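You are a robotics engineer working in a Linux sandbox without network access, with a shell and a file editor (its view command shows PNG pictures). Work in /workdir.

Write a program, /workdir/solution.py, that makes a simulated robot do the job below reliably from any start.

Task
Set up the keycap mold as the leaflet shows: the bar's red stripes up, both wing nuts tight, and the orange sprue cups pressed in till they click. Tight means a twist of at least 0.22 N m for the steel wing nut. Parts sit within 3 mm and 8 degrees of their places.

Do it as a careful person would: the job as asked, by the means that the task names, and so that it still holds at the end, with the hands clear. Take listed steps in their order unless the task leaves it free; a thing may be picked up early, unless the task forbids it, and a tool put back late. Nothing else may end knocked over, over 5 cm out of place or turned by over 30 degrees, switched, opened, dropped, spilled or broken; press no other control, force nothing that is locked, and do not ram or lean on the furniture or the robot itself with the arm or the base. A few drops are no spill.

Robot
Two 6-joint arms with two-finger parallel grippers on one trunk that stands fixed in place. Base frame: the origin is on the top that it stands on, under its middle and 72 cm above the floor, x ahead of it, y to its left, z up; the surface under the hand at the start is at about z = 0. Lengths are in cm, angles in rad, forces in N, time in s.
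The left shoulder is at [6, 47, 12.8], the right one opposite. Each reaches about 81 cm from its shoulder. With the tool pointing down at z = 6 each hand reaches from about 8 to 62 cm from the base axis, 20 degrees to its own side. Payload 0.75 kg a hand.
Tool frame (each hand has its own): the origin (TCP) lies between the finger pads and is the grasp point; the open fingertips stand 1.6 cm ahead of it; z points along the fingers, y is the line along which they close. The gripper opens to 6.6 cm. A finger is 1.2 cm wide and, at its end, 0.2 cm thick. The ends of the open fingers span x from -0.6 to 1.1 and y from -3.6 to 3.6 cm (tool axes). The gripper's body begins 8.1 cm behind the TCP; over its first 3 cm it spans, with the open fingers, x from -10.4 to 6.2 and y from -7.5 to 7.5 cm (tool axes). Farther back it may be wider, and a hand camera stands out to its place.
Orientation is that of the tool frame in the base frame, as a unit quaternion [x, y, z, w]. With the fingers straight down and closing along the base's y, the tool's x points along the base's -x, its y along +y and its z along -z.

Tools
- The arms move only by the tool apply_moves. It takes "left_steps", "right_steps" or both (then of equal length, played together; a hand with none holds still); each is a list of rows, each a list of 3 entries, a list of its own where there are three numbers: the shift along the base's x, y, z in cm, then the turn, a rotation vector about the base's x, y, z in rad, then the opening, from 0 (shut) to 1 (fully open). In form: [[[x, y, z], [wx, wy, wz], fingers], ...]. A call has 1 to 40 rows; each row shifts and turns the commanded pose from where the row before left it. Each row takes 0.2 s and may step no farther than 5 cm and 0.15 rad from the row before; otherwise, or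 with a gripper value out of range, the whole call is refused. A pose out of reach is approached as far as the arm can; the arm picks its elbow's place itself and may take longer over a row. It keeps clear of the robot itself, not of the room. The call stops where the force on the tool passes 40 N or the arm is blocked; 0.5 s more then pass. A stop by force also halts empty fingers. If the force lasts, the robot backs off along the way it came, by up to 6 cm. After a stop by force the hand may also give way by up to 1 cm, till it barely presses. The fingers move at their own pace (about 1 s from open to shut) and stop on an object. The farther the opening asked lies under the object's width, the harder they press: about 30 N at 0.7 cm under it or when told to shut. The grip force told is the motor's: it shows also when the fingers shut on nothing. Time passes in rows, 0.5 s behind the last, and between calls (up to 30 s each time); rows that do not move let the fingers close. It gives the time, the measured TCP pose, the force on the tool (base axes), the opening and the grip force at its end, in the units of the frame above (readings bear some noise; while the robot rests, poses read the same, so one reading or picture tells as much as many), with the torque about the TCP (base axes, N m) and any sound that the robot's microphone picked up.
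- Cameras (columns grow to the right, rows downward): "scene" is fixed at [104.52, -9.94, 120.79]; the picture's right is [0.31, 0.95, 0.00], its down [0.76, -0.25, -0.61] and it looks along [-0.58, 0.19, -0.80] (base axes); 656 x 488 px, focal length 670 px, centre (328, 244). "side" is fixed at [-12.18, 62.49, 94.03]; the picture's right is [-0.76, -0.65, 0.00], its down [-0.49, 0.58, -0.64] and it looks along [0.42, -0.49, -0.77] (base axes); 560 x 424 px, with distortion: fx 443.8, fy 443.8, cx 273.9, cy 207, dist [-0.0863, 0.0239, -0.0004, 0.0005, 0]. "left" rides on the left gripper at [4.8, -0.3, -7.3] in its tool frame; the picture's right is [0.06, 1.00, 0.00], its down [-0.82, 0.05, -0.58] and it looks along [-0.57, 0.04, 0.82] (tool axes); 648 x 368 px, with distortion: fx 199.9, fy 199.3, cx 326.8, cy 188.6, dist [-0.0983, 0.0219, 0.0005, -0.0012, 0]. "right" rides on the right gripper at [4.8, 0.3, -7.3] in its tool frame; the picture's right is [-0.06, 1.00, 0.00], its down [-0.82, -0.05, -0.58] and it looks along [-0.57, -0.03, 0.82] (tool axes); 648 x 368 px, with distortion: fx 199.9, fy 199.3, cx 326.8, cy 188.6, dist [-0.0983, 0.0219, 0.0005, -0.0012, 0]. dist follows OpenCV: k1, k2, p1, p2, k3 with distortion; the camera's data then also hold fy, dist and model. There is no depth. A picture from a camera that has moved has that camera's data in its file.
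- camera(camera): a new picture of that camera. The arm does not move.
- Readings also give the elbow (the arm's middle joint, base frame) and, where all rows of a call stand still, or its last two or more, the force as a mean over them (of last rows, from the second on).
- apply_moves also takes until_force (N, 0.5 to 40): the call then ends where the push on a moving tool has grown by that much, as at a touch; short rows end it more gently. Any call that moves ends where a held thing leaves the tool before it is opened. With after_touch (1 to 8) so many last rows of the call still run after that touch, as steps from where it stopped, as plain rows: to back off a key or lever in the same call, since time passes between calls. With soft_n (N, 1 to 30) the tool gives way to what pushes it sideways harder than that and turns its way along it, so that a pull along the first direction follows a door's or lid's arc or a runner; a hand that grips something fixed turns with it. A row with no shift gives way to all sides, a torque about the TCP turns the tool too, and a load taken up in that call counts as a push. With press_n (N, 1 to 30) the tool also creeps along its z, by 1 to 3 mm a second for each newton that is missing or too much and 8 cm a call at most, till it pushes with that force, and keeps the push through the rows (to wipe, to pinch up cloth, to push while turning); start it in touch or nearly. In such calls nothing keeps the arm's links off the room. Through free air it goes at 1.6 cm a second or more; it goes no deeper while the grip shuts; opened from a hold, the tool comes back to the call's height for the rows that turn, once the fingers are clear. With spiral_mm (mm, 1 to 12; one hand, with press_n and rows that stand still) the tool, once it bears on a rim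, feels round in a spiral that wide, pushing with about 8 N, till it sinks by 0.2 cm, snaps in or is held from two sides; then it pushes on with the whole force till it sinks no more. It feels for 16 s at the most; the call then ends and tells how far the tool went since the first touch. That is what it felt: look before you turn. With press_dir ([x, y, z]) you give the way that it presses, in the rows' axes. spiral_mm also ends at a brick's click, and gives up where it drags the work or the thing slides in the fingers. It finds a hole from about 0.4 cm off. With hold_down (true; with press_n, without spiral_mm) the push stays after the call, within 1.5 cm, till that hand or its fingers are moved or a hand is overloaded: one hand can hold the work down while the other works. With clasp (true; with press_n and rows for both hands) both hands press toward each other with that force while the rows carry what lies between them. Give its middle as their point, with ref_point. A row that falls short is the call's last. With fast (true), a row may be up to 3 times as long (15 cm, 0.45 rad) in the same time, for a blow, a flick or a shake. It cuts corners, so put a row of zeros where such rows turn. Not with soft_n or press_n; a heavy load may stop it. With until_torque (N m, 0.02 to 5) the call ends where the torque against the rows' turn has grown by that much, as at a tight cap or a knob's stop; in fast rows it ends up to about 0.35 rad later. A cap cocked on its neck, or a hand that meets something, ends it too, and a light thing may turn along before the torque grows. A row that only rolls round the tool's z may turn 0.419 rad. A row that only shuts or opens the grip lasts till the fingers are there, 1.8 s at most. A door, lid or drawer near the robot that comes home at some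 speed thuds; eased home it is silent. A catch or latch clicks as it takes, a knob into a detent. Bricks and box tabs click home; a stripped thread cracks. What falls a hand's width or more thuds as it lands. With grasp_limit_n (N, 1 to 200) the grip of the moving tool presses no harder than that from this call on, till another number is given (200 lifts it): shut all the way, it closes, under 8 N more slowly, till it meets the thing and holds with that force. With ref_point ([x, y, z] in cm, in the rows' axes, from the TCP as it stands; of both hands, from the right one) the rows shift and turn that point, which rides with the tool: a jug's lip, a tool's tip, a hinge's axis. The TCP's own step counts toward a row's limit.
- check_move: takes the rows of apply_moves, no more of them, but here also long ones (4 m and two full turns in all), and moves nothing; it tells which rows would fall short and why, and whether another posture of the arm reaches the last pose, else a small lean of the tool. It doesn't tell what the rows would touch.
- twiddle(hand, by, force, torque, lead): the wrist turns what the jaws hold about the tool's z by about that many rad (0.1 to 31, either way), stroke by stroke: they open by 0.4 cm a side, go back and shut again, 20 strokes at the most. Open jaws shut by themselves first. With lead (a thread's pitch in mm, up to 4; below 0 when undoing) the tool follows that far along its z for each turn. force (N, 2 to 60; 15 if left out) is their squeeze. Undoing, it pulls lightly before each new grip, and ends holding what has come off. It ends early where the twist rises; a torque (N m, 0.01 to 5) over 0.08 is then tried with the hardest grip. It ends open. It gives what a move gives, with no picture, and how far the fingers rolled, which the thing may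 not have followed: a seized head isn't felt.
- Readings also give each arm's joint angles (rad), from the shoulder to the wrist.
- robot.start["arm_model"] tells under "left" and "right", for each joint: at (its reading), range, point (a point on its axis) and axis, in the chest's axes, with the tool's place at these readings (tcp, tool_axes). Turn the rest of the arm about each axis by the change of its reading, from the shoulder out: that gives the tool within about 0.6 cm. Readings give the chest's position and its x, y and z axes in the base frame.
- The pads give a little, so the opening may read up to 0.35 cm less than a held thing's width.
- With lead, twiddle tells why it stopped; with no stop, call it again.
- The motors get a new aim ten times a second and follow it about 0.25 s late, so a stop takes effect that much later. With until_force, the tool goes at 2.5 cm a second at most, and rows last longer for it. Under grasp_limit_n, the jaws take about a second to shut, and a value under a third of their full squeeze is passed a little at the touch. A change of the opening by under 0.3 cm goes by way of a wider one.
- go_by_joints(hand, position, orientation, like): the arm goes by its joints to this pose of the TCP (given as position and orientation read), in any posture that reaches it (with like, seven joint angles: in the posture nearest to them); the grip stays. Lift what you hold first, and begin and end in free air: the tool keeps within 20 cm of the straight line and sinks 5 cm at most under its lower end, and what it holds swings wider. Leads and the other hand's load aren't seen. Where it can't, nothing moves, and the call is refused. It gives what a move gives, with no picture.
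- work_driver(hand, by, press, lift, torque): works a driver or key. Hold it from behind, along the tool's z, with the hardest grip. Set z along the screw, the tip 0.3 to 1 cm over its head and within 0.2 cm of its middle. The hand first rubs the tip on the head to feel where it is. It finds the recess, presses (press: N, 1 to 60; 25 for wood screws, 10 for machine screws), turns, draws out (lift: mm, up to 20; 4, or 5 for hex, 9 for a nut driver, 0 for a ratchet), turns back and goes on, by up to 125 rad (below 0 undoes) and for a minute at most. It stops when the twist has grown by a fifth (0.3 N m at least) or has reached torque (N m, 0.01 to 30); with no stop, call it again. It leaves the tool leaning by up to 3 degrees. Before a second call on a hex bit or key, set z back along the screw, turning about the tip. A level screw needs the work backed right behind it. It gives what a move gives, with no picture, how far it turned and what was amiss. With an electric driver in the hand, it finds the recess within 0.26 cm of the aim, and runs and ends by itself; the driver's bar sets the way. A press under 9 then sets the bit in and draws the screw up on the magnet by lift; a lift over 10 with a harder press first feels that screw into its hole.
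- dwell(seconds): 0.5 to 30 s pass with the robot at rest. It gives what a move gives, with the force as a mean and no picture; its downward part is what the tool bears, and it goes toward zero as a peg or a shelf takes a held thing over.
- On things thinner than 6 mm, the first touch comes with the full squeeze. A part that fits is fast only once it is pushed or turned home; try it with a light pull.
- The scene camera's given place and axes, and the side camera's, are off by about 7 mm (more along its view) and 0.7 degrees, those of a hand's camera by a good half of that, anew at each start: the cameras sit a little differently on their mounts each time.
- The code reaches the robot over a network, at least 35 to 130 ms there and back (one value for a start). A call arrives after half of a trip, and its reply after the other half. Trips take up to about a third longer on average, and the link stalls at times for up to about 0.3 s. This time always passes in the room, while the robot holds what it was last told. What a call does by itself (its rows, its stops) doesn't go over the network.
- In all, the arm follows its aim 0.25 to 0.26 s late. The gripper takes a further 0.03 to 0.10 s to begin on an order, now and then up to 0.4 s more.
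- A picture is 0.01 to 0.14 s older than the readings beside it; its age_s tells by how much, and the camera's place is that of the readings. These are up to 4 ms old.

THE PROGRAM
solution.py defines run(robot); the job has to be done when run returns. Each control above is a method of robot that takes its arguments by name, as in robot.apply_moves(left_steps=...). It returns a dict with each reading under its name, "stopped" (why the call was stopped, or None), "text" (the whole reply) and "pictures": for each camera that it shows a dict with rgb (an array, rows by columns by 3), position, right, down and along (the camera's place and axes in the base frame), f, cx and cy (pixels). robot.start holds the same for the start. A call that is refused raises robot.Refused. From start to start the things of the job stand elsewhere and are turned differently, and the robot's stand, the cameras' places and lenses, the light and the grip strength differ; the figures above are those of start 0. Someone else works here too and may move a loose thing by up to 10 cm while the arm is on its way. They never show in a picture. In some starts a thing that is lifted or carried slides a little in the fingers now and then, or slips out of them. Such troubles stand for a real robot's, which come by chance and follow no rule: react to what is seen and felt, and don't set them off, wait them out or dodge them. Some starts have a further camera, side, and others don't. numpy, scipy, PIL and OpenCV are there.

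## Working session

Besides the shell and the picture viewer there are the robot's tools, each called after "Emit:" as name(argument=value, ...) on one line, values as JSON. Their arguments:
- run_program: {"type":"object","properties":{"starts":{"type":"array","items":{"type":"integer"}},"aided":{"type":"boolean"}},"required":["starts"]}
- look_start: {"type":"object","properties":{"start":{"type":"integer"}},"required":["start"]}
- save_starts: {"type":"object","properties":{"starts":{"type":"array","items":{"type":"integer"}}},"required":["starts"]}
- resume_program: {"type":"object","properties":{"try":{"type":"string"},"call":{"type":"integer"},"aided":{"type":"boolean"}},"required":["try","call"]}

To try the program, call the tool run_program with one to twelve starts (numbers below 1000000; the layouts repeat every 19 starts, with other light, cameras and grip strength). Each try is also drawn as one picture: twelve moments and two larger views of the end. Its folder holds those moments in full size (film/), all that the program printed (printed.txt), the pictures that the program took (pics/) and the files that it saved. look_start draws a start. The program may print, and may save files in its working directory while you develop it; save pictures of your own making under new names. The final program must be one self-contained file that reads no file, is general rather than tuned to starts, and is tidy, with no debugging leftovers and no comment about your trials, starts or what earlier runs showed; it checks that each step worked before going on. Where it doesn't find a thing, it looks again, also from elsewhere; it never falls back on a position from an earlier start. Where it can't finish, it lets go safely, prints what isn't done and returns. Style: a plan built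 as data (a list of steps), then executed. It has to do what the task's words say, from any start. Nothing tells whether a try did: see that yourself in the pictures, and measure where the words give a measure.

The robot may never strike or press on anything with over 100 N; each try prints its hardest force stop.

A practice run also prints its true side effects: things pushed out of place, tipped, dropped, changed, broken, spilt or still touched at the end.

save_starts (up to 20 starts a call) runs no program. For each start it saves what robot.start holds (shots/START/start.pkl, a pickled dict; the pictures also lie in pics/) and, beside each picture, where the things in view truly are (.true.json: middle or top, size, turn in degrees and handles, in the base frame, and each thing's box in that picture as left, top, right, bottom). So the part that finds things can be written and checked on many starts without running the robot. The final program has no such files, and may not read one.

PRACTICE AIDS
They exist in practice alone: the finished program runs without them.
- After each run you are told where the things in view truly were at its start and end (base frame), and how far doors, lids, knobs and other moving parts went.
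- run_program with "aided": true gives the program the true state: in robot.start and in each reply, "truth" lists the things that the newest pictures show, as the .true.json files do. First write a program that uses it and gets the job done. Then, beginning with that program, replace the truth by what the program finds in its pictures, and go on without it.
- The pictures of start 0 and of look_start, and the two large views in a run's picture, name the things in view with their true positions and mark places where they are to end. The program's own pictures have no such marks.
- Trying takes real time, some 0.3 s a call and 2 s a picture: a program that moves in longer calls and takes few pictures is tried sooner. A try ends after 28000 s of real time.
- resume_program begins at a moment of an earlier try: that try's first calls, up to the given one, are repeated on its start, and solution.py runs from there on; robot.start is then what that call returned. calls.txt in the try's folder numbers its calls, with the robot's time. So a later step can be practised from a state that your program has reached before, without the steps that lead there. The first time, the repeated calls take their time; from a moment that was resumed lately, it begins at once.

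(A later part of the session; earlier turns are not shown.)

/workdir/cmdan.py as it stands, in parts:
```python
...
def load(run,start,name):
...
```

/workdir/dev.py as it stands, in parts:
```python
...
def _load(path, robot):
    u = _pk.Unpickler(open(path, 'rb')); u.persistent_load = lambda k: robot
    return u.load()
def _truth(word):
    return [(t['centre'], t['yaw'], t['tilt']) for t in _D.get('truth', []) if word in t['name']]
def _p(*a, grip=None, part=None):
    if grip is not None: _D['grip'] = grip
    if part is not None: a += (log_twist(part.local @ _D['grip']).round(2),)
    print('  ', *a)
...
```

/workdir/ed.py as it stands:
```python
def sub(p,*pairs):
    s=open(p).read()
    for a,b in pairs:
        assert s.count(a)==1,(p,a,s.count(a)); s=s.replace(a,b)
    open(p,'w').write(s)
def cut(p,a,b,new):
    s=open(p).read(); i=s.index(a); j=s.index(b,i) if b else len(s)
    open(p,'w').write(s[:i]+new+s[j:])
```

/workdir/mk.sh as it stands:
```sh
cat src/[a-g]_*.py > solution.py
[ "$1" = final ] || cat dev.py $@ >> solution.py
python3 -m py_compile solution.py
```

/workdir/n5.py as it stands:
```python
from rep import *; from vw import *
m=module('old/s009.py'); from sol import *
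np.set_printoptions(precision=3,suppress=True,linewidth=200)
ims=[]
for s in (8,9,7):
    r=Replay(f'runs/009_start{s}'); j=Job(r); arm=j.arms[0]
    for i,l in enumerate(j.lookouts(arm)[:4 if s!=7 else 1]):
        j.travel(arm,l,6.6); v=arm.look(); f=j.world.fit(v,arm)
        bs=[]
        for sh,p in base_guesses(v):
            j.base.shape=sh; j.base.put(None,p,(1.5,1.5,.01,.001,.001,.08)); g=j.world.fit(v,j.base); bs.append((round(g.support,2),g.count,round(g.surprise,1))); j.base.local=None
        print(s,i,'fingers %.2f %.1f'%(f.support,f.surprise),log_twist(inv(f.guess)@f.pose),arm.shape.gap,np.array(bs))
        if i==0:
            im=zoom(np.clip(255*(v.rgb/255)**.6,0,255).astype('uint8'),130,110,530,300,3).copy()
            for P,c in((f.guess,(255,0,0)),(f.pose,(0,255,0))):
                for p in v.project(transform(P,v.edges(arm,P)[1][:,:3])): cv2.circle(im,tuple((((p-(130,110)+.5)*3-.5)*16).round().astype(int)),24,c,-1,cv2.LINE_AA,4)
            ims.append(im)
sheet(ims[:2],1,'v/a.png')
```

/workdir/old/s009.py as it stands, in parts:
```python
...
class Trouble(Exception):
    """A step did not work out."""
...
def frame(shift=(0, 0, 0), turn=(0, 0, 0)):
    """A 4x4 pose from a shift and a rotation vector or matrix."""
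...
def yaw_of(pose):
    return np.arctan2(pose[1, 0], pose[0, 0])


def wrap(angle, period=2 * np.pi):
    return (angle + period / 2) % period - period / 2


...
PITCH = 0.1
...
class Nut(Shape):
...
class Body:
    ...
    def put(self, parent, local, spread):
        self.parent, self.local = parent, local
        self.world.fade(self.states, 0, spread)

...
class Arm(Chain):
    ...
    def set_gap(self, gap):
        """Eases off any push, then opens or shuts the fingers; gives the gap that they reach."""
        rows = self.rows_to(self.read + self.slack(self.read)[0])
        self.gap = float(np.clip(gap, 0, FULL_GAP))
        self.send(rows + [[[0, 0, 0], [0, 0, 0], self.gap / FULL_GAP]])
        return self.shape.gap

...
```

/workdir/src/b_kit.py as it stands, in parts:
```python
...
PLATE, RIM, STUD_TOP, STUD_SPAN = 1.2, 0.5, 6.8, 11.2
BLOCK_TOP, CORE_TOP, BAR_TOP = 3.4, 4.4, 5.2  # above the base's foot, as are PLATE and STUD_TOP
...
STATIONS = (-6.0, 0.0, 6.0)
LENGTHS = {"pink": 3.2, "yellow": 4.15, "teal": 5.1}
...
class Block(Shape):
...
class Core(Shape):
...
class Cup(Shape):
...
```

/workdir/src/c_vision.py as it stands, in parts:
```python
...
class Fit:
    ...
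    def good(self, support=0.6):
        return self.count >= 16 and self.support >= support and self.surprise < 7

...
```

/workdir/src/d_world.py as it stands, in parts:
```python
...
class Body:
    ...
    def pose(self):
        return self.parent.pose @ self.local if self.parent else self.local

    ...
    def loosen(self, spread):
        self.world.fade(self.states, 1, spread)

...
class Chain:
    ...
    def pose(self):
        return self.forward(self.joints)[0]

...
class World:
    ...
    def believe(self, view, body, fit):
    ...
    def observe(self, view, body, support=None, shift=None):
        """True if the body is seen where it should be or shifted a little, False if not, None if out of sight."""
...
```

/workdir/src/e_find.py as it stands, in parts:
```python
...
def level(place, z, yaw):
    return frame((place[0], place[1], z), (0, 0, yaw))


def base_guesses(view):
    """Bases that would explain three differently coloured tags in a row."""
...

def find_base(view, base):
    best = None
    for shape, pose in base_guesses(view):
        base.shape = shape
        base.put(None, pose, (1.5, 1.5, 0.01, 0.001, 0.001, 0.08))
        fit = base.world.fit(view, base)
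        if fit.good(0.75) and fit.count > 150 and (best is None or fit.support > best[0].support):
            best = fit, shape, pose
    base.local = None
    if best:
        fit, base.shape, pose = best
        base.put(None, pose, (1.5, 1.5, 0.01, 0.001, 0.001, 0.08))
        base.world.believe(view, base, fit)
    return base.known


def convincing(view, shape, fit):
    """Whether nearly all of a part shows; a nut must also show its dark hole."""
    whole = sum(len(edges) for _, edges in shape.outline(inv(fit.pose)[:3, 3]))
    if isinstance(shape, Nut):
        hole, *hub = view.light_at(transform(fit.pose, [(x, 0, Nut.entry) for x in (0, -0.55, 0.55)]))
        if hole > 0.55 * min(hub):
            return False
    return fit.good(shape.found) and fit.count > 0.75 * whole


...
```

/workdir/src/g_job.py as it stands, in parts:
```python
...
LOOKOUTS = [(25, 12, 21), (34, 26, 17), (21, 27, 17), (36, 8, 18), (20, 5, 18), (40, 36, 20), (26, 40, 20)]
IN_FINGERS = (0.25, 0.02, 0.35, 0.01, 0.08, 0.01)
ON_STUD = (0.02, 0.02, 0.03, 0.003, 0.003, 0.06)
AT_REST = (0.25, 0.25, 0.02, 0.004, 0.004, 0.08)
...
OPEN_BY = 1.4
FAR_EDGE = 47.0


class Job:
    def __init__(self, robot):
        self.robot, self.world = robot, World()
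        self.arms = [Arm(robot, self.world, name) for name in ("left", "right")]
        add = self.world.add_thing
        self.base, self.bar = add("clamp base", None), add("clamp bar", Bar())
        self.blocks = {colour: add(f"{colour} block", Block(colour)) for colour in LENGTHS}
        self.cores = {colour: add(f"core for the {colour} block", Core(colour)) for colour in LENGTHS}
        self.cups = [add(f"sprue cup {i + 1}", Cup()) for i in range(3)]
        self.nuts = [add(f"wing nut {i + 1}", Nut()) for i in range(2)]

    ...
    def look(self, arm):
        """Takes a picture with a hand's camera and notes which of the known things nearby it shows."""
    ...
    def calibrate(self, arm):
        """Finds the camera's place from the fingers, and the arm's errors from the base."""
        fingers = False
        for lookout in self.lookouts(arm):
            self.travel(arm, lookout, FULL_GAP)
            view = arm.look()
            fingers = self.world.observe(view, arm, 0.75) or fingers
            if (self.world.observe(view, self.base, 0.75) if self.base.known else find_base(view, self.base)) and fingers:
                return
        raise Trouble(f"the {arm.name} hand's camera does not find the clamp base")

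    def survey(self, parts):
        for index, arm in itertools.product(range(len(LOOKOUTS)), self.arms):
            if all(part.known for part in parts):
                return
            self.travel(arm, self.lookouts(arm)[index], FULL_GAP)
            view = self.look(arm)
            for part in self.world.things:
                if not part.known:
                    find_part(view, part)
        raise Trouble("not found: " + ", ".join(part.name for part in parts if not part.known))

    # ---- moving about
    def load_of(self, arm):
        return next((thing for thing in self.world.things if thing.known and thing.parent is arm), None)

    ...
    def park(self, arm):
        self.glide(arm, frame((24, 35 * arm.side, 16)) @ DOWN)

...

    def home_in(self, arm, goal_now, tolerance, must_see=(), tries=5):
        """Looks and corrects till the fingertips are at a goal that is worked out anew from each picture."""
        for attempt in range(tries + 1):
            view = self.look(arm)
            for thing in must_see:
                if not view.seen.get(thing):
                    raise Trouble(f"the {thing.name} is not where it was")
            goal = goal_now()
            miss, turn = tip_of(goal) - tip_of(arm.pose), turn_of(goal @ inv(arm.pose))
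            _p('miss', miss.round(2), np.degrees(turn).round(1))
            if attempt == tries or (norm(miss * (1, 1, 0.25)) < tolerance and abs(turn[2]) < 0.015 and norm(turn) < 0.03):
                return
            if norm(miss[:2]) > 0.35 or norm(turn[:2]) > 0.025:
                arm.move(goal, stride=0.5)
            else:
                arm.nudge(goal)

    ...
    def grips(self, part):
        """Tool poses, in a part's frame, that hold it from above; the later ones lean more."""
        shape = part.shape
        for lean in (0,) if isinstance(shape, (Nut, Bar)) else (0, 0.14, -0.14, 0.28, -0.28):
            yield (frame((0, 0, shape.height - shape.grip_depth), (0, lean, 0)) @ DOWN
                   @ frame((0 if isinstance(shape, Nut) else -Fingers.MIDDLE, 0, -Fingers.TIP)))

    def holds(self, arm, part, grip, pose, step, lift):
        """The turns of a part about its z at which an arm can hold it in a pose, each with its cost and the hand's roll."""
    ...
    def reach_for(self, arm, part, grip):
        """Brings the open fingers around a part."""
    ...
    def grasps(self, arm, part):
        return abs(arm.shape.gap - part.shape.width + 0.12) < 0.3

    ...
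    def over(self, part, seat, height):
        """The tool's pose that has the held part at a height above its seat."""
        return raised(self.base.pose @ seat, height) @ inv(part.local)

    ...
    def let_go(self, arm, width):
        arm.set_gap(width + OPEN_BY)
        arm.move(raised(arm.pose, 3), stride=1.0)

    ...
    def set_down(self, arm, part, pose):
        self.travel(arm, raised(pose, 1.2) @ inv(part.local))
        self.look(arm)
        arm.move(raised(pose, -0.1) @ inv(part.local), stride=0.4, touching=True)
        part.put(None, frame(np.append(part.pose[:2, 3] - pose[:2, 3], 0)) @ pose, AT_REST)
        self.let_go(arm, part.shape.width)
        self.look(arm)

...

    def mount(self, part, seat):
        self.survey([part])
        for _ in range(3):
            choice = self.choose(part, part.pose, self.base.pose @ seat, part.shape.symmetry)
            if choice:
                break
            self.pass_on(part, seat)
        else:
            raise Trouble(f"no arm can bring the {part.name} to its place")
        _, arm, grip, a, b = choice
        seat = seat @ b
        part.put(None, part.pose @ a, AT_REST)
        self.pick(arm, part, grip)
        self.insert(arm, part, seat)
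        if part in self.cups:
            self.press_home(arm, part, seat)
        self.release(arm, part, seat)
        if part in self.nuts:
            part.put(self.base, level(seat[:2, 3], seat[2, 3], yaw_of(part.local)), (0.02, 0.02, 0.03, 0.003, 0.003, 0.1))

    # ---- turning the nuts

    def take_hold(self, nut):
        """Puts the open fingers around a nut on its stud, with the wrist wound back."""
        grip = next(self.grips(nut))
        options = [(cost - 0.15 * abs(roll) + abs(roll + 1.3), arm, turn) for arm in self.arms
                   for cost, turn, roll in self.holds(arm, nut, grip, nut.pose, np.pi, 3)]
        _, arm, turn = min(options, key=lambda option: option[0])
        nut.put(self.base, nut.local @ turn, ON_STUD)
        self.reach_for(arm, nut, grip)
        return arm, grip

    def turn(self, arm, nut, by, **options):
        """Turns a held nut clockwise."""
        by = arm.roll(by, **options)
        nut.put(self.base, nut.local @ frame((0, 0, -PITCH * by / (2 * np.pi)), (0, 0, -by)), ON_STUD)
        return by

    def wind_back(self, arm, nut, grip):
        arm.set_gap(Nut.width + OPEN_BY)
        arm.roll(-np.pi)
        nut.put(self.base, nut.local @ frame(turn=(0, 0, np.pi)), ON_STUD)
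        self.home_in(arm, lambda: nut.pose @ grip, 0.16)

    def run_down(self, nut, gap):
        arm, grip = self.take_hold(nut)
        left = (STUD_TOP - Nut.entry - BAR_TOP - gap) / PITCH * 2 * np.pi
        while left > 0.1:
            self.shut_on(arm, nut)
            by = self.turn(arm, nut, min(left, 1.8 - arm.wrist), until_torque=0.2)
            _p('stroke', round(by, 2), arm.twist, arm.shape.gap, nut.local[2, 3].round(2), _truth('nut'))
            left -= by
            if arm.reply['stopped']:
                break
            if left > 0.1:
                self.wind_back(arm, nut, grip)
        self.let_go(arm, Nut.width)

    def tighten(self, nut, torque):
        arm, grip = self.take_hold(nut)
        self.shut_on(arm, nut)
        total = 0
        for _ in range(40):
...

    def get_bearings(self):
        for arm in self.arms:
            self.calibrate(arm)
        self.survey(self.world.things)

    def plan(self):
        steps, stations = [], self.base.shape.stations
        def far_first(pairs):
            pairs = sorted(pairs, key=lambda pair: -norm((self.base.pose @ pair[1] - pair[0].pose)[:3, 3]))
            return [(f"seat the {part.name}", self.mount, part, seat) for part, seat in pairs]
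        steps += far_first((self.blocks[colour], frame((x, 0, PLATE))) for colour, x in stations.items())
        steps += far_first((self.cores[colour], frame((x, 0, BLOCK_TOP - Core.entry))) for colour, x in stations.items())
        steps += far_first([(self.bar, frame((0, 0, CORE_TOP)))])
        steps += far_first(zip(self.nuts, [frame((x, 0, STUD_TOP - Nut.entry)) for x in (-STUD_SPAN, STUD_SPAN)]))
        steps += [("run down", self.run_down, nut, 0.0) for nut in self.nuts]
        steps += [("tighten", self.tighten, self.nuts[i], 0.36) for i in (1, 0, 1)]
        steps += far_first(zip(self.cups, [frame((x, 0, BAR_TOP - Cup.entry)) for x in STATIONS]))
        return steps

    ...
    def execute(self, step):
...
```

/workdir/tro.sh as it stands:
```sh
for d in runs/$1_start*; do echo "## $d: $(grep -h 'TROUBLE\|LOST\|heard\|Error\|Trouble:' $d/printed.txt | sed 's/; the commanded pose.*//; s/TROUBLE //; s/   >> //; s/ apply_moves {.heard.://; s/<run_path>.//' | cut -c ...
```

```bash
cd /workdir && python3 - <<'E'
from ed import *
cut('src/g_job.py','    def take_hold(self, nut):','    def get_bearings','''    def take_hold(self, nut):
        """Puts the open fingers around a nut on its stud, behind its wings, with the wrist wound back."""
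        grip = frame(turn=(0, 0, WING_LEAD)) @ next(self.grips(nut))
        options = [(cost - 0.15 * abs(roll) + abs(roll + 1.6), arm, turn) for arm in self.arms
                   for cost, turn, roll in self.holds(arm, nut, grip, nut.pose, np.pi, 3)]
        if not options:
            raise Trouble(f"no arm can turn the {nut.name}")
        _, arm, turn = min(options, key=lambda option: option[0])
        nut.put(self.base, nut.local @ turn, ON_STUD)
        self.reach_for(arm, nut, grip)
        arm.set_gap(WING_GAP)
        return arm, grip

    def turn(self, arm, nut, by, **options):
        """Rolls the hand clockwise; the sides of the fingers push the nut's wings ahead of them."""
        play = wrap(yaw_of(inv(nut.pose) @ arm.pose) - np.pi / 2, np.pi) + np.pi / 2 - WING_TOUCH
        by = max(0, arm.roll(by, **options) - max(0, play))
        nut.put(self.base, nut.local @ frame((0, 0, -PITCH * by / (2 * np.pi)), (0, 0, -by)), ON_STUD)
        nut.turned += by

    def wind_back(self, arm, nut, grip):
        arm.set_gap(Nut.width + OPEN_BY)
        nut.put(self.base, nut.local @ frame(turn=(0, 0, np.pi)), ON_STUD)
        arm.roll(WING_TOUCH - WING_LEAD - np.pi)
        self.home_in(arm, lambda: nut.pose @ grip, 0.2, 0.12, must_see=[nut])
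        arm.set_gap(WING_GAP)

    def screw(self, nut, tighten):
        """Runs a nut down the free part of its stud and then, if asked, feels it on till it is tight."""
        arm, grip = self.take_hold(nut)
        for _ in range(30):
            left = FREE_TURNS * 2 * np.pi - nut.turned
            if left > 0.5:
                self.turn(arm, nut, min(left, WRIST_END - arm.wrist), until_torque=0.2)
            elif not tighten:
                return self.let_go(arm, Nut.width)
            else:
                self.turn(arm, nut, WRIST_END - arm.wrist, step=0.1, until_torque=0.2)
            _p('stroke', round(nut.turned / 2 / np.pi, 2), round(arm.wrist, 2), arm.twist, arm.shape.gap, arm.reply['stopped'], nut.local[2, 3].round(2), np.degrees(yaw_of(nut.pose)).round(), _truth('nut'))
            if arm.reply["stopped"]:
                for _ in range(30):
                    self.turn(arm, nut, 0.03)
                    _p('fine', round(arm.wrist, 2), arm.twist, arm.shape.gap, arm.reply[arm.name + '_grip_force'], arm.reply[arm.name + '_contact_force'], _truth('nut'), _truth('base'))
                    if arm.twist > 0.45:
                        return self.let_go(arm, Nut.width)
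            if arm.wrist > WRIST_END - 0.5:
                self.wind_back(arm, nut, grip)
        raise Trouble(f"the {nut.name} does not get tight")

''')
sub('src/g_job.py',('FAR_EDGE = 47.0\n','''FAR_EDGE = 47.0
WING_GAP = 2.2  # the fingers clear a nut's hub but not its wings
WING_LEAD, WING_TOUCH = 1.15, 0.85  # how far the wings are ahead of the fingers as these close in, and as they push
WRIST_END, FREE_TURNS = 1.9, 5
'''),
('ON_STUD = (0.02, 0.02, 0.03, 0.003, 0.003, 0.06)','ON_STUD = (0.02, 0.02, 0.03, 0.003, 0.003, 0.15)'),
('def home_in(self, arm, goal_now, tolerance, must_see=(), tries=5):','def home_in(self, arm, goal_now, tolerance, leeway=0.015, must_see=(), tries=5):'),
('abs(turn[2]) < 0.015 and norm(turn) < 0.03)','abs(turn[2]) < leeway and norm(turn[:2]) < 0.03)'),
('''        steps += [("run down", self.run_down, nut, 0.0) for nut in self.nuts]
        steps += [("tighten", self.tighten, self.nuts[i], 0.36) for i in (1, 0, 1)]
''','''        steps += [("screw", self.screw, self.nuts[i], tighten) for i, tighten in ((1, False), (0, True), (1, True))]
'''),
('''(0.02, 0.02, 0.03, 0.003, 0.003, 0.1))
''','''ON_STUD)
            part.turned = 0.0
'''))
E
cat > exp.py <<'E'
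def _run(robot):
    job=_load('/workdir/runs/009_start3/job_%s.pkl' % _JOB,robot)
    for n in job.nuts: n.turned=0.0
    for step in job.plan():
        if step[0]=='screw': job.execute(step)
    for arm in job.arms: job.park(arm)
E
grep "== STEP" runs/009_start3/printed.txt | sed -n 9,12p; ls runs/009_start3/job*; cat src/[a-g]_*.py > old/tmp.py; sed "s#old/s009.py#old/tmp.py#; s/\[:4 if s!=7 else 1\]/[:1]/" n5.py > n5b.py; python3 n5b.py; python3 -c "
import pickle;print(pickle.load(open('runs/009_start3/start.pkl','rb'))['arm_model']['left']['range'])"; sed -n '140,160p' runs/009_start3/calls.txt | cut -c1-100; wc -l runs/009_start3/calls.txt
```

```text
== STEP seat the wing nut 2 call 177
== STEP run down call 200
== STEP run down call 301
== STEP tighten call 375
runs/009_start3/job_028.pkl
runs/009_start3/job_049.pkl
runs/009_start3/job_065.pkl
runs/009_start3/job_080.pkl
runs/009_start3/job_098.pkl
runs/009_start3/job_120.pkl
runs/009_start3/job_139.pkl
runs/009_start3/job_177.pkl
runs/009_start3/job_200.pkl
runs/009_start3/job_301.pkl
runs/009_start3/job_375.pkl
runs/009_start3/job_402.pkl
runs/009_start3/job_414.pkl
runs/009_start3/job_432.pkl
runs/009_start3/job_451.pkl
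runs/009_start3/job_481.pkl
runs/009_start3/job_499.pkl
8 0 fingers 1.00 1.5 [ 0.199 -0.333  0.143  0.     0.     0.003] 6.59 [[  0.75 288.     3.2 ]
 [  1.   288.     2.8 ]]
9 0 fingers 1.00 1.3 [ 0.275 -0.     0.075  0.001  0.005 -0.   ] 6.6 [[  0.75 288.     3.  ]
 [  1.   288.     0.9 ]]
7 0 fingers 0.97 1.7 [-0.273 -0.026 -0.424 -0.001 -0.003  0.003] 6.59 [[  0.75 288.     3.9 ]
 [  1.   288.     1.9 ]]
[[-3.05433, 3.05433], [-1.81514, 1.22173], [0.0, 0.0], [0.03491, 3.10669], [-3.05433, 3.05433], [-1.8326, 2.19911], [-3.05433, 3.05433]]
140 175.8 s apply_moves
141 175.9 s camera
142 180.2 s apply_moves
143 180.3 s camera
144 182.1 s apply_moves
145 182.2 s camera
146 183.3 s apply_moves
147 183.4 s camera
148 184.9 s apply_moves
149 189.8 s apply_moves
150 189.8 s camera
151 191.5 s apply_moves
152 192.7 s apply_moves
153 194.3 s apply_moves
154 194.4 s camera
155 198.5 s apply_moves
156 202.3 s apply_moves
157 202.4 s camera
158 204.2 s apply_moves
159 204.3 s camera
160 205.5 s apply_moves
501 runs/009_start3/calls.txt
```

```bash
cd /workdir && sed -i "s/job_%s.pkl' % _JOB/job_200.pkl'/" exp.py && sed -i 's/if fit.good(0.75) and fit.count > 150/if fit.good(0.85) and fit.count > 150/' src/e_find.py && sh mk.sh exp.py && sed -n '198,202p' runs/009_start3/calls.txt
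```

```text
198 241.6 s apply_moves
199 243.2 s apply_moves
200 243.2 s camera
201 246.0 s apply_moves
202 249.8 s apply_moves
```

Emit:
resume_program(try="009_start3", call=200, aided=true)

```text
start 3: the program ran to its end; ended at 506 s after 181 calls; force stops 0; side effects: none; picture: runs/011_start3/film.png
truly, at the start (base frame, cm): pink mold block middle [22.2, 20.5, 2.0], turned -86.0 degrees; small mold core middle [29.7, -25.5, 1.7], turned -93.0 degrees; teal mold block middle [26.2, 29.0, 2.0], turned -89.0 degrees; large mold core middle [21.7, -18.5, 1.7], turned -89.0 degrees; yellow mold block middle [30.2, 22.5, 2.0], turned -87.0 degrees; medium mold core middle [29.2, -17.5, 1.7], turned -91.0 degrees; mold clamp bar middle [18.7, 1.5, 2.3], turned -90.0 degrees; steel wing nut middle [38.2, 24.5, 1.9], turned -90.0 degrees; steel wing nut middle [38.2, 31.5, 1.9], turned -90.0 degrees; sprue cup middle [38.2, -22.5, 2.0], turned -90.0 degrees; sprue cup middle [38.2, -27.8, 2.0], turned -90.0 degrees; sprue cup middle [38.2, -33.1, 2.0], turned -90.0 degrees; mold clamp base middle [27.2, 1.5, 4.3], turned -90.0 degrees; keycap mold board middle [30.7, 1.5, 1.0], turned -90.0 degrees; yellow tray middle [27.2, -50.5, 1.5], turned -90.0 degrees; keycap mold leaflet middle [58.8, 43.5, 13.3], turned -90.0 degrees
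truly, at the end (base frame, cm): pink mold block middle [27.2, 7.4, 3.2], turned -90.0 degrees; small mold core middle [27.1, 7.4, 4.5], turned -90.0 degrees; teal mold block middle [27.2, 1.5, 3.2], turned -90.0 degrees; large mold core middle [27.2, 1.4, 4.5], turned -90.0 degrees; yellow mold block middle [27.2, -4.5, 3.2], turned -90.0 degrees; medium mold core middle [27.2, -4.5, 4.5], turned -90.0 degrees; mold clamp bar middle [27.1, 1.5, 5.7], turned -90.0 degrees; steel wing nut middle [27.2, -9.7, 7.0], turned -174.0 degrees; steel wing nut middle [27.2, 12.7, 7.2], turned -76.0 degrees; sprue cup middle [38.2, -22.5, 2.0], turned -90.0 degrees; sprue cup middle [38.2, -27.8, 2.0], turned -90.0 degrees; sprue cup middle [38.2, -33.1, 2.0], turned -90.0 degrees; mold clamp base middle [27.2, 1.5, 4.3], turned -90.0 degrees; keycap mold board middle [30.7, 1.5, 1.0], turned -90.0 degrees; yellow tray middle [27.2, -50.5, 1.5], turned -90.0 degrees; orange sock middle [47.6, -62.6, 0.4], its own corners (two of the hem, then the upper outer ends) [[40.8, -75.5, 0.5], [53.8, -64.8, 0.5], [50.3, -47.6, 0.6], [44.8, -49.1, 0.7]], the middle of its top edge [46.5, -65.2, 0.1], 100% lying open
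                                                                                                                                                                                                                                                                                                                                                                                                                                                                                                                                                                                                                                                                                                                                                                                                                                                                                                                                                                                                                                                                                                                                                                                                                                                                                                                                                                                                                                                                                                                                                                                                                                                                                                                                                                                                                                                                                                                                                                                                                                                                                                                                                                                                                                                                                                                                                                                                                                                                                                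                                                                                           real 693
```

```bash
cd /workdir && grep -v "look\|miss" runs/011_start3/printed.txt | sed 's/; the commanded pose[^[]*//' | cut -c1-210 | head -120; grep -c look runs/011_start3/printed.txt
```

```text
== STEP screw call 0
   stroke 0.48 1.9 0.01 2.16 None 5.76 143.0 [([27.2, -9.7, 7.6], -180.0, 0), ([27.2, 12.7, 7.6], 55.0, 0)]
   stroke 0.98 1.9 0.06 2.21 None 5.72 143.0 [([27.2, -9.7, 7.6], -180.0, 0), ([27.2, 12.7, 7.6], -121.0, 0)]
   stroke 1.5 1.9 0.06 2.23 None 5.67 143.0 [([27.2, -9.7, 7.6], -180.0, 0), ([27.2, 12.7, 7.5], 62.0, 0)]
   stroke 2.02 1.9 0.03 2.23 None 5.62 143.0 [([27.2, -9.7, 7.6], -180.0, 0), ([27.2, 12.7, 7.5], -132.0, 0)]
   stroke 2.51 1.91 0.03 2.16 None 5.58 142.0 [([27.2, -9.7, 7.6], -180.0, 0), ([27.2, 12.7, 7.4], 58.0, 0)]
   stroke 3.02 1.9 0.05 2.23 None 5.52 143.0 [([27.2, -9.7, 7.6], -180.0, 0), ([27.2, 12.7, 7.4], -117.0, 0)]
   stroke 3.55 1.91 0.05 2.23 None 5.48 143.0 [([27.2, -9.7, 7.6], -180.0, 0), ([27.2, 12.7, 7.3], 59.0, 0)]
   stroke 4.06 1.89 0.08 2.19 None 5.44 143.0 [([27.2, -9.7, 7.6], -180.0, 0), ([27.2, 12.7, 7.3], -121.0, 0)]
   stroke 4.58 1.89 0.08 2.23 None 5.38 143.0 [([27.2, -9.7, 7.6], -180.0, 0), ([27.2, 12.7, 7.2], 59.0, 0)]
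   stroke 4.97 1.11 0.04 2.21 None 5.34 -172.0 [([27.2, -9.7, 7.6], -180.0, 0), ([27.2, 12.7, 7.2], -76.0, 0)]
== STEP screw call 59
   stroke 0.52 1.89 0.09 2.19 None 5.73 -96.0 [([27.2, -9.7, 7.6], 0.0, 0), ([27.2, 12.7, 7.2], -76.0, 0)]
   stroke 1.03 1.89 0.05 2.23 None 5.67 -96.0 [([27.2, -9.7, 7.5], -180.0, 0), ([27.2, 12.7, 7.2], -76.0, 0)]
   stroke 1.55 1.9 0.03 2.23 None 5.6 -96.0 [([27.2, -9.7, 7.5], -2.0, 0), ([27.2, 12.7, 7.2], -76.0, 0)]
   stroke 2.06 1.9 0.04 2.42 None 5.55 -96.0 [([27.2, -9.7, 7.4], 176.0, 0), ([27.2, 12.7, 7.2], -76.0, 0)]
   stroke 2.57 1.9 0.1 2.23 None 5.5 -96.0 [([27.2, -9.7, 7.4], 4.0, 0), ([27.2, 12.7, 7.2], -76.0, 0)]
   stroke 3.1 1.89 0.04 2.21 None 5.44 -96.0 [([27.2, -9.7, 7.3], 176.0, 0), ([27.2, 12.7, 7.2], -76.0, 0)]
   stroke 3.6 1.9 0.03 2.0 None 5.38 -96.0 [([27.2, -9.7, 7.3], -3.0, 0), ([27.2, 12.7, 7.2], -76.0, 0)]
   stroke 4.11 1.9 0.04 2.19 None 5.33 -96.0 [([27.2, -9.7, 7.2], 180.0, 0), ([27.2, 12.7, 7.2], -76.0, 0)]
   stroke 4.62 1.89 0.04 2.23 None 5.28 -96.0 [([27.2, -9.7, 7.2], 1.0, 0), ([27.2, 12.7, 7.2], -76.0, 0)]
   stroke 4.97 0.82 0.0 2.02 None 5.24 -34.0 [([27.2, -9.7, 7.1], -120.0, 0), ([27.2, 12.7, 7.2], -76.0, 0)]
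   stroke 5.14 1.89 0.11 2.25 None 5.23 -95.0 [([27.2, -9.7, 7.1], -175.0, 0), ([27.2, 12.7, 7.2], -76.0, 0)]
   stroke 5.67 1.89 0.03 2.19 None 5.18 -95.0 [([27.2, -9.7, 7.1], 0.0, 0), ([27.2, 12.7, 7.2], -76.0, 0)]
   >> 134 apply_moves {'stopped': 'stopped in row 34 (right hand): the torque grew by the amount asked
   stroke 6.12 1.55 -0.05 2.92 stopped in row 34 (right hand): the torque grew by the amount asked[([27.2, -9.7, 7.0], -159.0, 0), ([27.2, 12.7, 7.2], -76.0, 0)]
   fine 1.56 0.28 1.89 15.2 [2.8, 2.1, -4.6] [([27.2, -9.7, 7.0], -164.0, 0), ([27.2, 12.7, 7.2], -76.0, 0)] [([27.2, 1.5, 4.3], -90.0, 0)]
   fine 1.59 0.03 2.19 0.8 [-0.8, -0.7, -0.6] [([27.2, -9.7, 7.0], -164.0, 0), ([27.2, 12.7, 7.2], -76.0, 0)] [([27.2, 1.5, 4.3], -90.0, 0)]
   fine 1.62 0.08 2.23 0.4 [-0.4, -1.0, 1.9] [([27.2, -9.7, 7.0], -164.0, 0), ([27.2, 12.7, 7.2], -76.0, 0)] [([27.2, 1.5, 4.3], -90.0, 0)]
   fine 1.65 0.24 2.25 2.1 [-1.0, -0.3, -0.8] [([27.2, -9.7, 7.0], -164.0, 0), ([27.2, 12.7, 7.2], -76.0, 0)] [([27.2, 1.5, 4.3], -90.0, 0)]
   fine 1.68 0.24 2.32 5.0 [-0.2, -0.3, -0.7] [([27.2, -9.7, 7.0], -165.0, 0), ([27.2, 12.7, 7.2], -76.0, 0)] [([27.2, 1.5, 4.3], -90.0, 0)]
   fine 1.7 0.38 2.32 5.0 [-0.2, -0.1, 1.0] [([27.2, -9.7, 7.0], -166.0, 0), ([27.2, 12.7, 7.2], -76.0, 0)] [([27.2, 1.5, 4.3], -90.0, 0)]
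   fine 1.74 0.38 2.32 5.4 [-0.4, -0.5, -0.7] [([27.2, -9.7, 7.0], -168.0, 0), ([27.2, 12.7, 7.2], -76.0, 0)] [([27.2, 1.5, 4.3], -90.0, 0)]
   fine 1.76 0.39 2.32 5.1 [0.0, -0.7, 0.7] [([27.2, -9.7, 7.0], -169.0, 0), ([27.2, 12.7, 7.2], -76.0, 0)] [([27.2, 1.5, 4.3], -90.0, 0)]
   fine 1.8 0.29 2.37 7.5 [0.0, -0.9, 1.3] [([27.2, -9.7, 7.0], -170.0, 0), ([27.2, 12.7, 7.2], -76.0, 0)] [([27.2, 1.5, 4.3], -90.0, 0)]
   fine 1.82 0.42 2.37 7.2 [0.1, -2.0, 2.2] [([27.2, -9.7, 7.0], -171.0, 0), ([27.2, 12.7, 7.2], -76.0, 0)] [([27.2, 1.5, 4.3], -90.0, 0)]
   fine 1.85 0.45 2.37 7.4 [-0.1, -1.5, 0.6] [([27.2, -9.7, 7.0], -172.0, 0), ([27.2, 12.7, 7.2], -76.0, 0)] [([27.2, 1.5, 4.3], -90.0, 0)]
   fine 1.87 0.47 2.37 7.6 [1.0, -0.3, 1.1] [([27.2, -9.7, 7.0], -174.0, 0), ([27.2, 12.7, 7.2], -76.0, 0)] [([27.2, 1.5, 4.3], -90.0, 0)]
== STEP screw call 148
TROUBLE the left arm refused a move: the rows must be a list of 1 to 40 entries
TROUBLE the left arm refused a move: the rows must be a list of 1 to 40 entries
TROUBLE the left arm refused a move: the rows must be a list of 1 to 40 entries
TROUBLE the left arm refused a move: the rows must be a list of 1 to 40 entries
Traceback (most recent call last):
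  File "solution.py", line 1419, in run
    try: _run(_Robot(robot))
         ~~~~^^^^^^^^^^^^^^^
  File "solution.py", line 1427, in _run
    if step[0]=='screw': job.execute(step)
                         ~~~~~~~~~~~^^^^^^
  File "solution.py", line 1412, in _execute2
    r = _execute(s, step)
  File "solution.py", line 1338, in execute
    raise Trouble("gave up")
<run_path>.Trouble: gave up

                                                                                                                                                                                                                  
45
```

```bash
cd /workdir && python3 - <<'E'
from ed import *
cut('src/g_job.py','    def wind_back(self, arm, nut, grip):',None,'''    def wind_back(self, arm, nut, grip):
        arm.set_gap(Nut.width + OPEN_BY)
        by = np.pi * (arm.wrist > WRIST_END - 1)
        nut.put(self.base, nut.local @ frame(turn=(0, 0, by)), ON_STUD)
        arm.roll(WING_TOUCH - WING_LEAD - by)
        self.home_in(arm, lambda: nut.pose @ grip, 0.2, 0.12, must_see=[nut])
        arm.set_gap(WING_GAP)

    def feel_tight(self, arm, nut):
        """Turns a nut on in small steps; true once the twist, less the wrist's friction, is well above the one asked."""
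        twists = [0.0, 0.0, TIGHT]
        while arm.wrist < WRIST_END + 0.8 and len(twists) < 50:
            self.turn(arm, nut, np.clip((2 * TIGHT - twists[-1]) / 5, 0.02, 0.08))
            twists.append(arm.twist - np.median(nut.idle_twists))
            _p('fine', round(arm.wrist, 2), arm.twist, arm.shape.gap, arm.reply[arm.name + '_grip_force'], _truth('nut'))
            if np.mean(twists[-3:]) > 1.5 * TIGHT:
                return True
        return False

    def screw(self, nut, tighten):
        """Runs a nut down the free part of its stud and then, if asked, slowly on till it is tight."""
        arm, grip = self.take_hold(nut)
        for _ in range(30):
            free = FREE_TURNS * 2 * np.pi - nut.turned
            if free > 0.5:
                self.turn(arm, nut, min(free + 0.3, WRIST_END - arm.wrist), until_torque=TIGHT)
                nut.idle_twists.append(arm.twist)
            elif tighten:
                self.turn(arm, nut, WRIST_END - arm.wrist, step=0.125, until_torque=1.3 * TIGHT)
            else:
                break
            _p('stroke', round(nut.turned / 2 / np.pi, 2), round(arm.wrist, 2), arm.twist, arm.shape.gap, bool(arm.reply['stopped']), nut.local[2, 3].round(2), _truth('nut'))
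            if arm.reply["stopped"] and self.feel_tight(arm, nut):
                break
            if arm.wrist > WRIST_END - 0.5 or arm.twist > TIGHT:
                self.wind_back(arm, nut, grip)
        else:
            raise Trouble(f"the {nut.name} does not get tight")
        self.let_go(arm, Nut.width)
        nut.loosen((0, 0, 0.15, 0, 0, 0))
        if not self.look(arm).seen.get(nut) or nut.local[2, 3] > BAR_TOP + (0.25 if tighten else 0.4):
            raise Trouble(f"the {nut.name} has not come down")
        _p('height', nut.local[2, 3].round(2))

    # ---- the plan

    def get_bearings(self):
        for arm in self.arms:
            self.calibrate(arm)
        self.survey()

    def mounts(self, parts, xs, z):
        """Steps that bring parts to their seats along the base, the longest way first."""
        for part, x in zip(parts, xs):
            part.seat = frame((x, 0, z))
        parts = sorted(parts, key=lambda part: -norm((self.base.pose @ part.seat - part.pose)[:3, 3]))
        return [(f"put in the {part.name}", self.mount, part) for part in parts]

    def plan(self):
        """The leaflet's steps. Both nuts are down before either is tightened, so that the bar stays level."""
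        stations = [self.base.shape.stations[colour] for colour in LENGTHS]
        first, second = self.nuts
        return [*self.mounts(self.blocks, stations, PLATE),
                *self.mounts(self.cores, stations, BLOCK_TOP - Core.entry),
                *self.mounts([self.bar], [0], CORE_TOP),
                *self.mounts(self.nuts, (-STUD_SPAN, STUD_SPAN), STUD_TOP - Nut.entry),
                (f"run down the {second.name}", self.screw, second, False),
                (f"tighten the {first.name}", self.screw, first, True),
                (f"tighten the {second.name}", self.screw, second, True),
                *self.mounts(self.cups, STATIONS, BAR_TOP - Cup.entry)]

    def free_hands(self):
        """A part that is still held goes back to where it was picked up; one that has got away must be sought."""
        for arm in self.arms:
            part = self.load_of(arm)
            if part and self.grasps(arm, part):
                self.set_down(arm, part, part.origin)
            elif arm.gap < Cup.width + OPEN_BY or part:
                if part:
                    part.local = None
                    _p('LOST', part.name, 'from', part.origin[:3, 3], 'hand', arm.pose[:3, 3], 'call', _D['n'])
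                self.let_go(arm, Nut.width)

    def stand_back(self):
        self.free_hands()
        for arm in self.arms:
            self.park(arm)

    def execute(self, step):
        """Does a step. After a mishap it frees the hands, looks for the base again and starts the step over."""
        words, action, *arguments = step
        for attempt in range(ATTEMPTS):
            try:
                if attempt:
                    self.free_hands()
                    self.calibrate(min(self.arms, key=lambda arm: arm.side * arm.pose[1, 3]))
                action(*arguments)
                return True
            except (Trouble, np.linalg.LinAlgError) as trouble:
                print(f"Trying to {words}: {trouble}")
        return False

    def work_through(self, steps):
        """Executes steps in their order till one fails; gives those that are not done."""
        return list(itertools.dropwhile(self.execute, steps))


def run(robot):
    job = Job(robot)
    undone = job.work_through([("find the parts and set up the mold", job.get_bearings)]) or job.work_through(job.plan())
    undone += job.work_through([("bring the hands clear", job.stand_back)])
    print("Not done: " + "; ".join(step[0] for step in undone) if undone else "The mold is set up.")
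''')
sub('src/g_job.py',
('WRIST_END, FREE_TURNS = 1.9, 5\n','WRIST_END, FREE_TURNS = 1.9, 5\nTIGHT = 0.22  # N m\nATTEMPTS = 5\n'),
('self.blocks = {colour: add(f"{colour} block", Block(colour)) for colour in LENGTHS}','self.blocks = [add(f"{colour} block", Block(colour)) for colour in LENGTHS]'),
('self.cores = {colour: add(f"core for the {colour} block", Core(colour)) for colour in LENGTHS}','self.cores = [add(f"core for the {colour} block", Core(colour)) for colour in LENGTHS]'),
('''            if (self.world.observe(view, self.base, 0.75) if self.base.known else find_base(view, self.base)) and fingers:
''','''            still_there = self.base.known and self.world.observe(view, self.base, 0.7, AT_REST)
            if (still_there or find_base(view, self.base)) and fingers:
'''),
('''    def survey(self, parts):
        for index, arm in itertools.product(range(len(LOOKOUTS)), self.arms):
            if all(part.known for part in parts):
                return
''','''    def survey(self):
        """Looks from one place after another till every part is found."""
        for index, arm in itertools.product(range(len(LOOKOUTS)), self.arms):
            if all(part.known for part in self.world.things):
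                return
'''),
('''        raise Trouble("not found: " + ", ".join(part.name for part in parts if not part.known))
''','''        missing = [part.name for part in self.world.things if not part.known]
        if missing:
            raise Trouble("not found: " + ", ".join(missing))
'''),
('''    def mount(self, part, seat):
        self.survey([part])
''','''    def mount(self, part):
        self.survey()
        seat = part.seat
'''),
('part.turned = 0.0','part.turned, part.idle_twists = 0.0, []'),
('''        self.look(arm)
        _p('held', part=part)
''','''        if not any(seen and self.base in (thing, thing.parent) for thing, seen in self.look(arm).seen.items()):
            raise Trouble("the mold is not where it was")
        _p('held', part=part)
'''))
cut('src/e_find.py','def find_base','def convincing','''def find_base(view, base):
    """Looks for the base anywhere in a view; what is seated in it moves along."""
    old_shape, old_pose = base.shape, base.local
    for base.shape, pose in base_guesses(view):
        if old_shape is None or base.shape.stations == old_shape.stations:
            base.put(None, pose, (1.5, 1.5, 0.01, 0.001, 0.001, 0.08))
            fit = base.world.fit(view, base)
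            if fit.good(0.82) and fit.count > (80 if old_shape else 150):
                base.world.believe(view, base, fit)
                return True
    base.shape, base.local = old_shape, old_pose
    return False


''')
E
cat > exp.py <<'E'
def _run(robot):
    job=_load('/workdir/runs/009_start3/job_200.pkl',robot)
    job.blocks=list(job.blocks.values()); job.cores=list(job.cores.values())
    for n in job.nuts: n.turned=0.0; n.idle_twists=[]
    for step in job.plan():
        if step[1]==job.screw: job.execute(step)
    for arm in job.arms:
        job.base.local=frame((3,4,0),(0,0,.1))@job.base.local
        job.calibrate(arm); print(job.base.local[:3,3], _D['n'])
    job.stand_back()
E
sed -i "s/'TROUBLE\\\\|LOST/'Trying to\\\\|Not done\\\\|is set up\\\\|LOST/; s/s\/TROUBLE \/\//s\/Trying to [^:]*: \/\//" tro.sh; cat tro.sh; sh mk.sh exp.py; for r in 3 6 7; do grep -B1 held runs/009_start$r/printed.txt | grep look | cut -c1-150; done | head -45
```

```text
for d in runs/$1_start*; do echo "## $d: $(grep -h 'Trying to\|Not done\|is set up\|LOST\|heard\|Error\|Trouble:' $d/printed.txt | sed 's/; the commanded pose.*//; s/Trying to [^:]*: //; s/   >> //; s/ apply_moves {.heard.://; s/<run_path>.//' | cut -c1-170 | uniq -c | sed 's/^ *1 //; s/^ *//' | tr '\n' '|')"; done
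   [19 t32] look l clba:90 clba:100 tebl:100
   [36 t52] look l clba:92 clba:100 yebl:90 tebl:100 coyebl:100 cotebl:100
   [56 t78] look l clba:95 clba:100 pibl:100 yebl:86 tebl:100
   [73 t102] look r clba:96 clba:100 pibl:94 tebl:100 copibl:88
   [87 t119] look r clba:100 clba:100 yebl:100 copibl:100 cotebl:90
   [109 t140] look r clba:98 clba:100 copibl:91 coyebl:81 cotebl:90
   [128 t162] look l clba:100 clba:95
   [164 t210] look r clba:98 clba:100 winu1:72
   [187 t234] look l clba:100 clba:100 winu2:82
   [442 t548] look r clba:100 clba:94 spcu3:97 winu2:19!
   [460 t574] look r clba:100 clba:97 spcu2:88 spcu3:76 winu2:51/5
   [490 t609] look r clba:96 clba:92 spcu1:90 spcu2:75 spcu3:82 winu1:55 winu2:41!
   [19 t29] look l clba:90 clba:100 tebl:95
   [38 t56] look l clba:92 clba:100 yebl:88 tebl:100 coyebl:100 cotebl:78
   [60 t84] look l clba:92 clba:100 pibl:100 yebl:87 tebl:100
   [89 t113] look r clba:100 clba:100 pibl:100 tebl:100 copibl:96
   [105 t130] look r clba:100 clba:100 yebl:100 copibl:100 cotebl:100
   [123 t148] look r clba:93 clba:100 copibl:94 coyebl:85 cotebl:100
   [138 t167] look l clba:93
   [170 t218] look r clba:100 clba:100 winu1:76
   [189 t239] look l clba:100 clba:100 winu2:69
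   [415 t524] look r clba:100 clba:94 spcu3:92 winu2:73
   [469 t601] look r clba:100 clba:93 spcu2:97 spcu3:78 winu2:74
   [486 t621] look r clba:100 clba:94 spcu1:75 spcu2:82 spcu3:80 winu1:46 winu2:63
   [19 t32] look l clba:86 clba:100 tebl:100
   [40 t55] look l clba:89 clba:100 yebl:86 tebl:100 coyebl:100 cotebl:73
   [54 t72] look l clba:97 clba:100 pibl:100 yebl:94 tebl:100
   [77 t98] look r clba:96 clba:100 pibl:100 tebl:100 copibl:94
   [97 t119] look r clba:88 clba:100 yebl:100 copibl:97 cotebl:100
   [113 t136] look r clba:100 clba:100 copibl:94 coyebl:83 cotebl:100
   [130 t157] look l clba:94
   [164 t210] look r clba:100 clba:99 winu1:78
   [189 t234] look l clba:100 clba:100 winu2:74
   [425 t529] look r clba:100 clba:93 spcu3:86 winu2:73
   [449 t560] look r clba:100 clba:97 spcu2:80 spcu3:84 winu2:89
   [473 t585] look r clba:100 clba:94 spcu1:80 spcu2:76 spcu3:86 winu1:51 winu2:67
```

Emit:
resume_program(try="009_start3", call=200, aided=true)

```text
start 3: the program ran to its end; ended at 538 s after 186 calls; force stops 0; side effects: none; picture: runs/012_start3/film.png
truly, at the start (base frame, cm): pink mold block middle [22.2, 20.5, 2.0], turned -86.0 degrees; small mold core middle [29.7, -25.5, 1.7], turned -93.0 degrees; teal mold block middle [26.2, 29.0, 2.0], turned -89.0 degrees; large mold core middle [21.7, -18.5, 1.7], turned -89.0 degrees; yellow mold block middle [30.2, 22.5, 2.0], turned -87.0 degrees; medium mold core middle [29.2, -17.5, 1.7], turned -91.0 degrees; mold clamp bar middle [18.7, 1.5, 2.3], turned -90.0 degrees; steel wing nut middle [38.2, 24.5, 1.9], turned -90.0 degrees; steel wing nut middle [38.2, 31.5, 1.9], turned -90.0 degrees; sprue cup middle [38.2, -22.5, 2.0], turned -90.0 degrees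; sprue cup middle [38.2, -27.8, 2.0], turned -90.0 degrees; sprue cup middle [38.2, -33.1, 2.0], turned -90.0 degrees; mold clamp base middle [27.2, 1.5, 4.3], turned -90.0 degrees; keycap mold board middle [30.7, 1.5, 1.0], turned -90.0 degrees; yellow tray middle [27.2, -50.5, 1.5], turned -90.0 degrees; keycap mold leaflet middle [58.8, 43.5, 13.3], turned -90.0 degrees
truly, at the end (base frame, cm): pink mold block middle [27.2, 7.4, 3.2], turned -90.0 degrees; small mold core middle [27.2, 7.4, 4.5], turned -90.0 degrees; teal mold block middle [27.2, 1.5, 3.2], turned -90.0 degrees; large mold core middle [27.3, 1.4, 4.5], turned -90.0 degrees; yellow mold block middle [27.2, -4.5, 3.2], turned -90.0 degrees; medium mold core middle [27.3, -4.5, 4.5], turned -90.0 degrees; mold clamp bar middle [27.2, 1.5, 5.7], turned -90.0 degrees; steel wing nut middle [27.2, -9.7, 7.0], turned 177.0 degrees; steel wing nut middle [27.2, 12.7, 7.1], turned -135.0 degrees; sprue cup middle [38.2, -22.5, 2.0], turned -90.0 degrees; sprue cup middle [38.2, -27.8, 2.0], turned -90.0 degrees; sprue cup middle [38.2, -33.1, 2.0], turned -90.0 degrees; yellow tray middle [27.2, -50.5, 1.5], turned -90.0 degrees; keycap mold leaflet middle [58.8, 43.5, 13.3], turned -90.0 degrees; purple t-shirt middle [33.1, 70.1, 2.4], its own corners (two of the hem, then the upper outer ends) [[26.3, 69.1, 0.1], [28.8, 69.3, 0.2], [36.4, 65.6, 0.1], [25.6, 81.0, 0.1]], the middle of its top edge [37.7, 75.1, 0.2], 20% lying open; orange sock middle [47.6, -62.6, 0.4], its own corners (two of the hem, then the upper outer ends) [[40.8, -75.5, 0.5], [53.8, -64.8, 0.5], [50.3, -47.6, 0.6], [44.8, -49.1, 0.7]], the middle of its top edge [46.5, -65.2, 0.1], 100% lying open
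                                                                                                                                                                                                                                                                                                                                                                                                                                                                                                                                                                                                                                                                                                                                                                                                                                                                                                                                                                                                                                                                                                                                                                                                                                                                                                                                                                                                                                                                                                                                                                                                                                                                                                                                                                                                                                                                                                                                                                                                                                                                                                                                                                                                                                                                                                                                                                                                                                                                                                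                                                                                           real 704
```

```bash
cd /workdir && d=$(ls -d runs/* | tail -1); echo $d; grep -v "look\|miss\|stroke [0-3]" $d/printed.txt | sed 's/; the commanded pose[^[]*//; s/\[27.., -*[0-9.]*, //g' | cut -c1-150 | head -120; grep -c look $d/printed.txt
```

```text
runs/012_start3
== STEP run down the wing nut 2 call 0
   stroke 4.06 1.89 0.08 2.23 False 5.42 [(7.6], -180.0, 0), (7.3], -119.0, 0)]
   stroke 4.58 1.89 0.04 2.28 False 5.38 [(7.6], -180.0, 0), (7.2], 58.0, 0)]
   stroke 5.0 1.24 0.08 2.21 False 5.35 [(7.6], -180.0, 0), (7.2], -84.0, 0)]
   height 5.22
== STEP tighten the wing nut 1 call 64
   stroke 4.09 1.9 0.06 2.28 False 5.34 [(7.2], 173.0, 0), (7.2], -85.0, 0)]
   stroke 4.58 1.89 0.07 2.21 False 5.3 [(7.2], 0.0, 0), (7.2], -85.0, 0)]
   stroke 5.0 1.26 0.01 2.21 False 5.25 [(7.1], -148.0, 0), (7.2], -85.0, 0)]
   stroke 5.1 1.89 0.09 2.23 False 5.24 [(7.1], -180.0, 0), (7.2], -85.0, 0)]
   stroke 5.62 1.9 0.02 2.23 False 5.18 [(7.1], -4.0, 0), (7.2], -85.0, 0)]
   >> 137 apply_moves {'stopped': 'stopped in row 27 (right hand): the torque grew by the amount asked
   stroke 6.07 1.69 0.28 2.19 True 5.09 [(7.0], -168.0, 0), (7.2], -85.0, 0)]
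   fine 1.72 0.04 2.23 0.0 [(7.0], -174.0, 0), (7.2], -85.0, 0)]
   fine 1.79 0.09 2.3 1.5 [(7.0], -174.0, 0), (7.2], -85.0, 0)]
   fine 1.88 0.12 2.07 2.3 [(7.0], 179.0, 0), (7.2], -85.0, 0)]
   fine 1.95 0.3 2.3 4.6 [(7.0], 179.0, 0), (7.2], -85.0, 0)]
   fine 1.97 0.51 2.32 6.0 [(7.0], 178.0, 0), (7.2], -85.0, 0)]
   fine 2.0 0.57 2.35 5.9 [(7.0], 177.0, 0), (7.2], -85.0, 0)]
   height 5.04
== STEP tighten the wing nut 2 call 146
   stroke 5.61 1.89 0.18 2.32 False 5.17 [(7.0], 177.0, 0), (7.1], 67.0, 0)]
   stroke 6.15 1.89 0.33 2.32 False 5.13 [(7.0], 177.0, 0), (7.1], -117.0, 0)]
   >> 167 apply_moves {'stopped': 'stopped in row 7 (left hand): the torque grew by the amount asked
   stroke 6.22 -0.93 0.26 2.35 True 5.13 [(7.0], 177.0, 0), (7.1], -135.0, 0)]
   fine -0.93 0.82 2.35 8.9 [(7.0], 177.0, 0), (7.1], -135.0, 0)]
   fine -0.92 1.11 2.37 9.6 [(7.0], 177.0, 0), (7.1], -135.0, 0)]
   height 5.12
Traceback (most recent call last):
  File "solution.py", line 1457, in run
    try: _run(_Robot(robot))
         ~~~~^^^^^^^^^^^^^^^
  File "solution.py", line 1469, in _run
    job.calibrate(arm); print(job.base.local[:3,3], _D['n'])
    ~~~~~~~~~~~~~^^^^^
  File "solution.py", line 1009, in calibrate
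    raise Trouble(f"the {arm.name} hand's camera does not find the clamp base")
<run_path>.Trouble: the left hand's camera does not find the clamp base

                                                                                                                                                      
43
```

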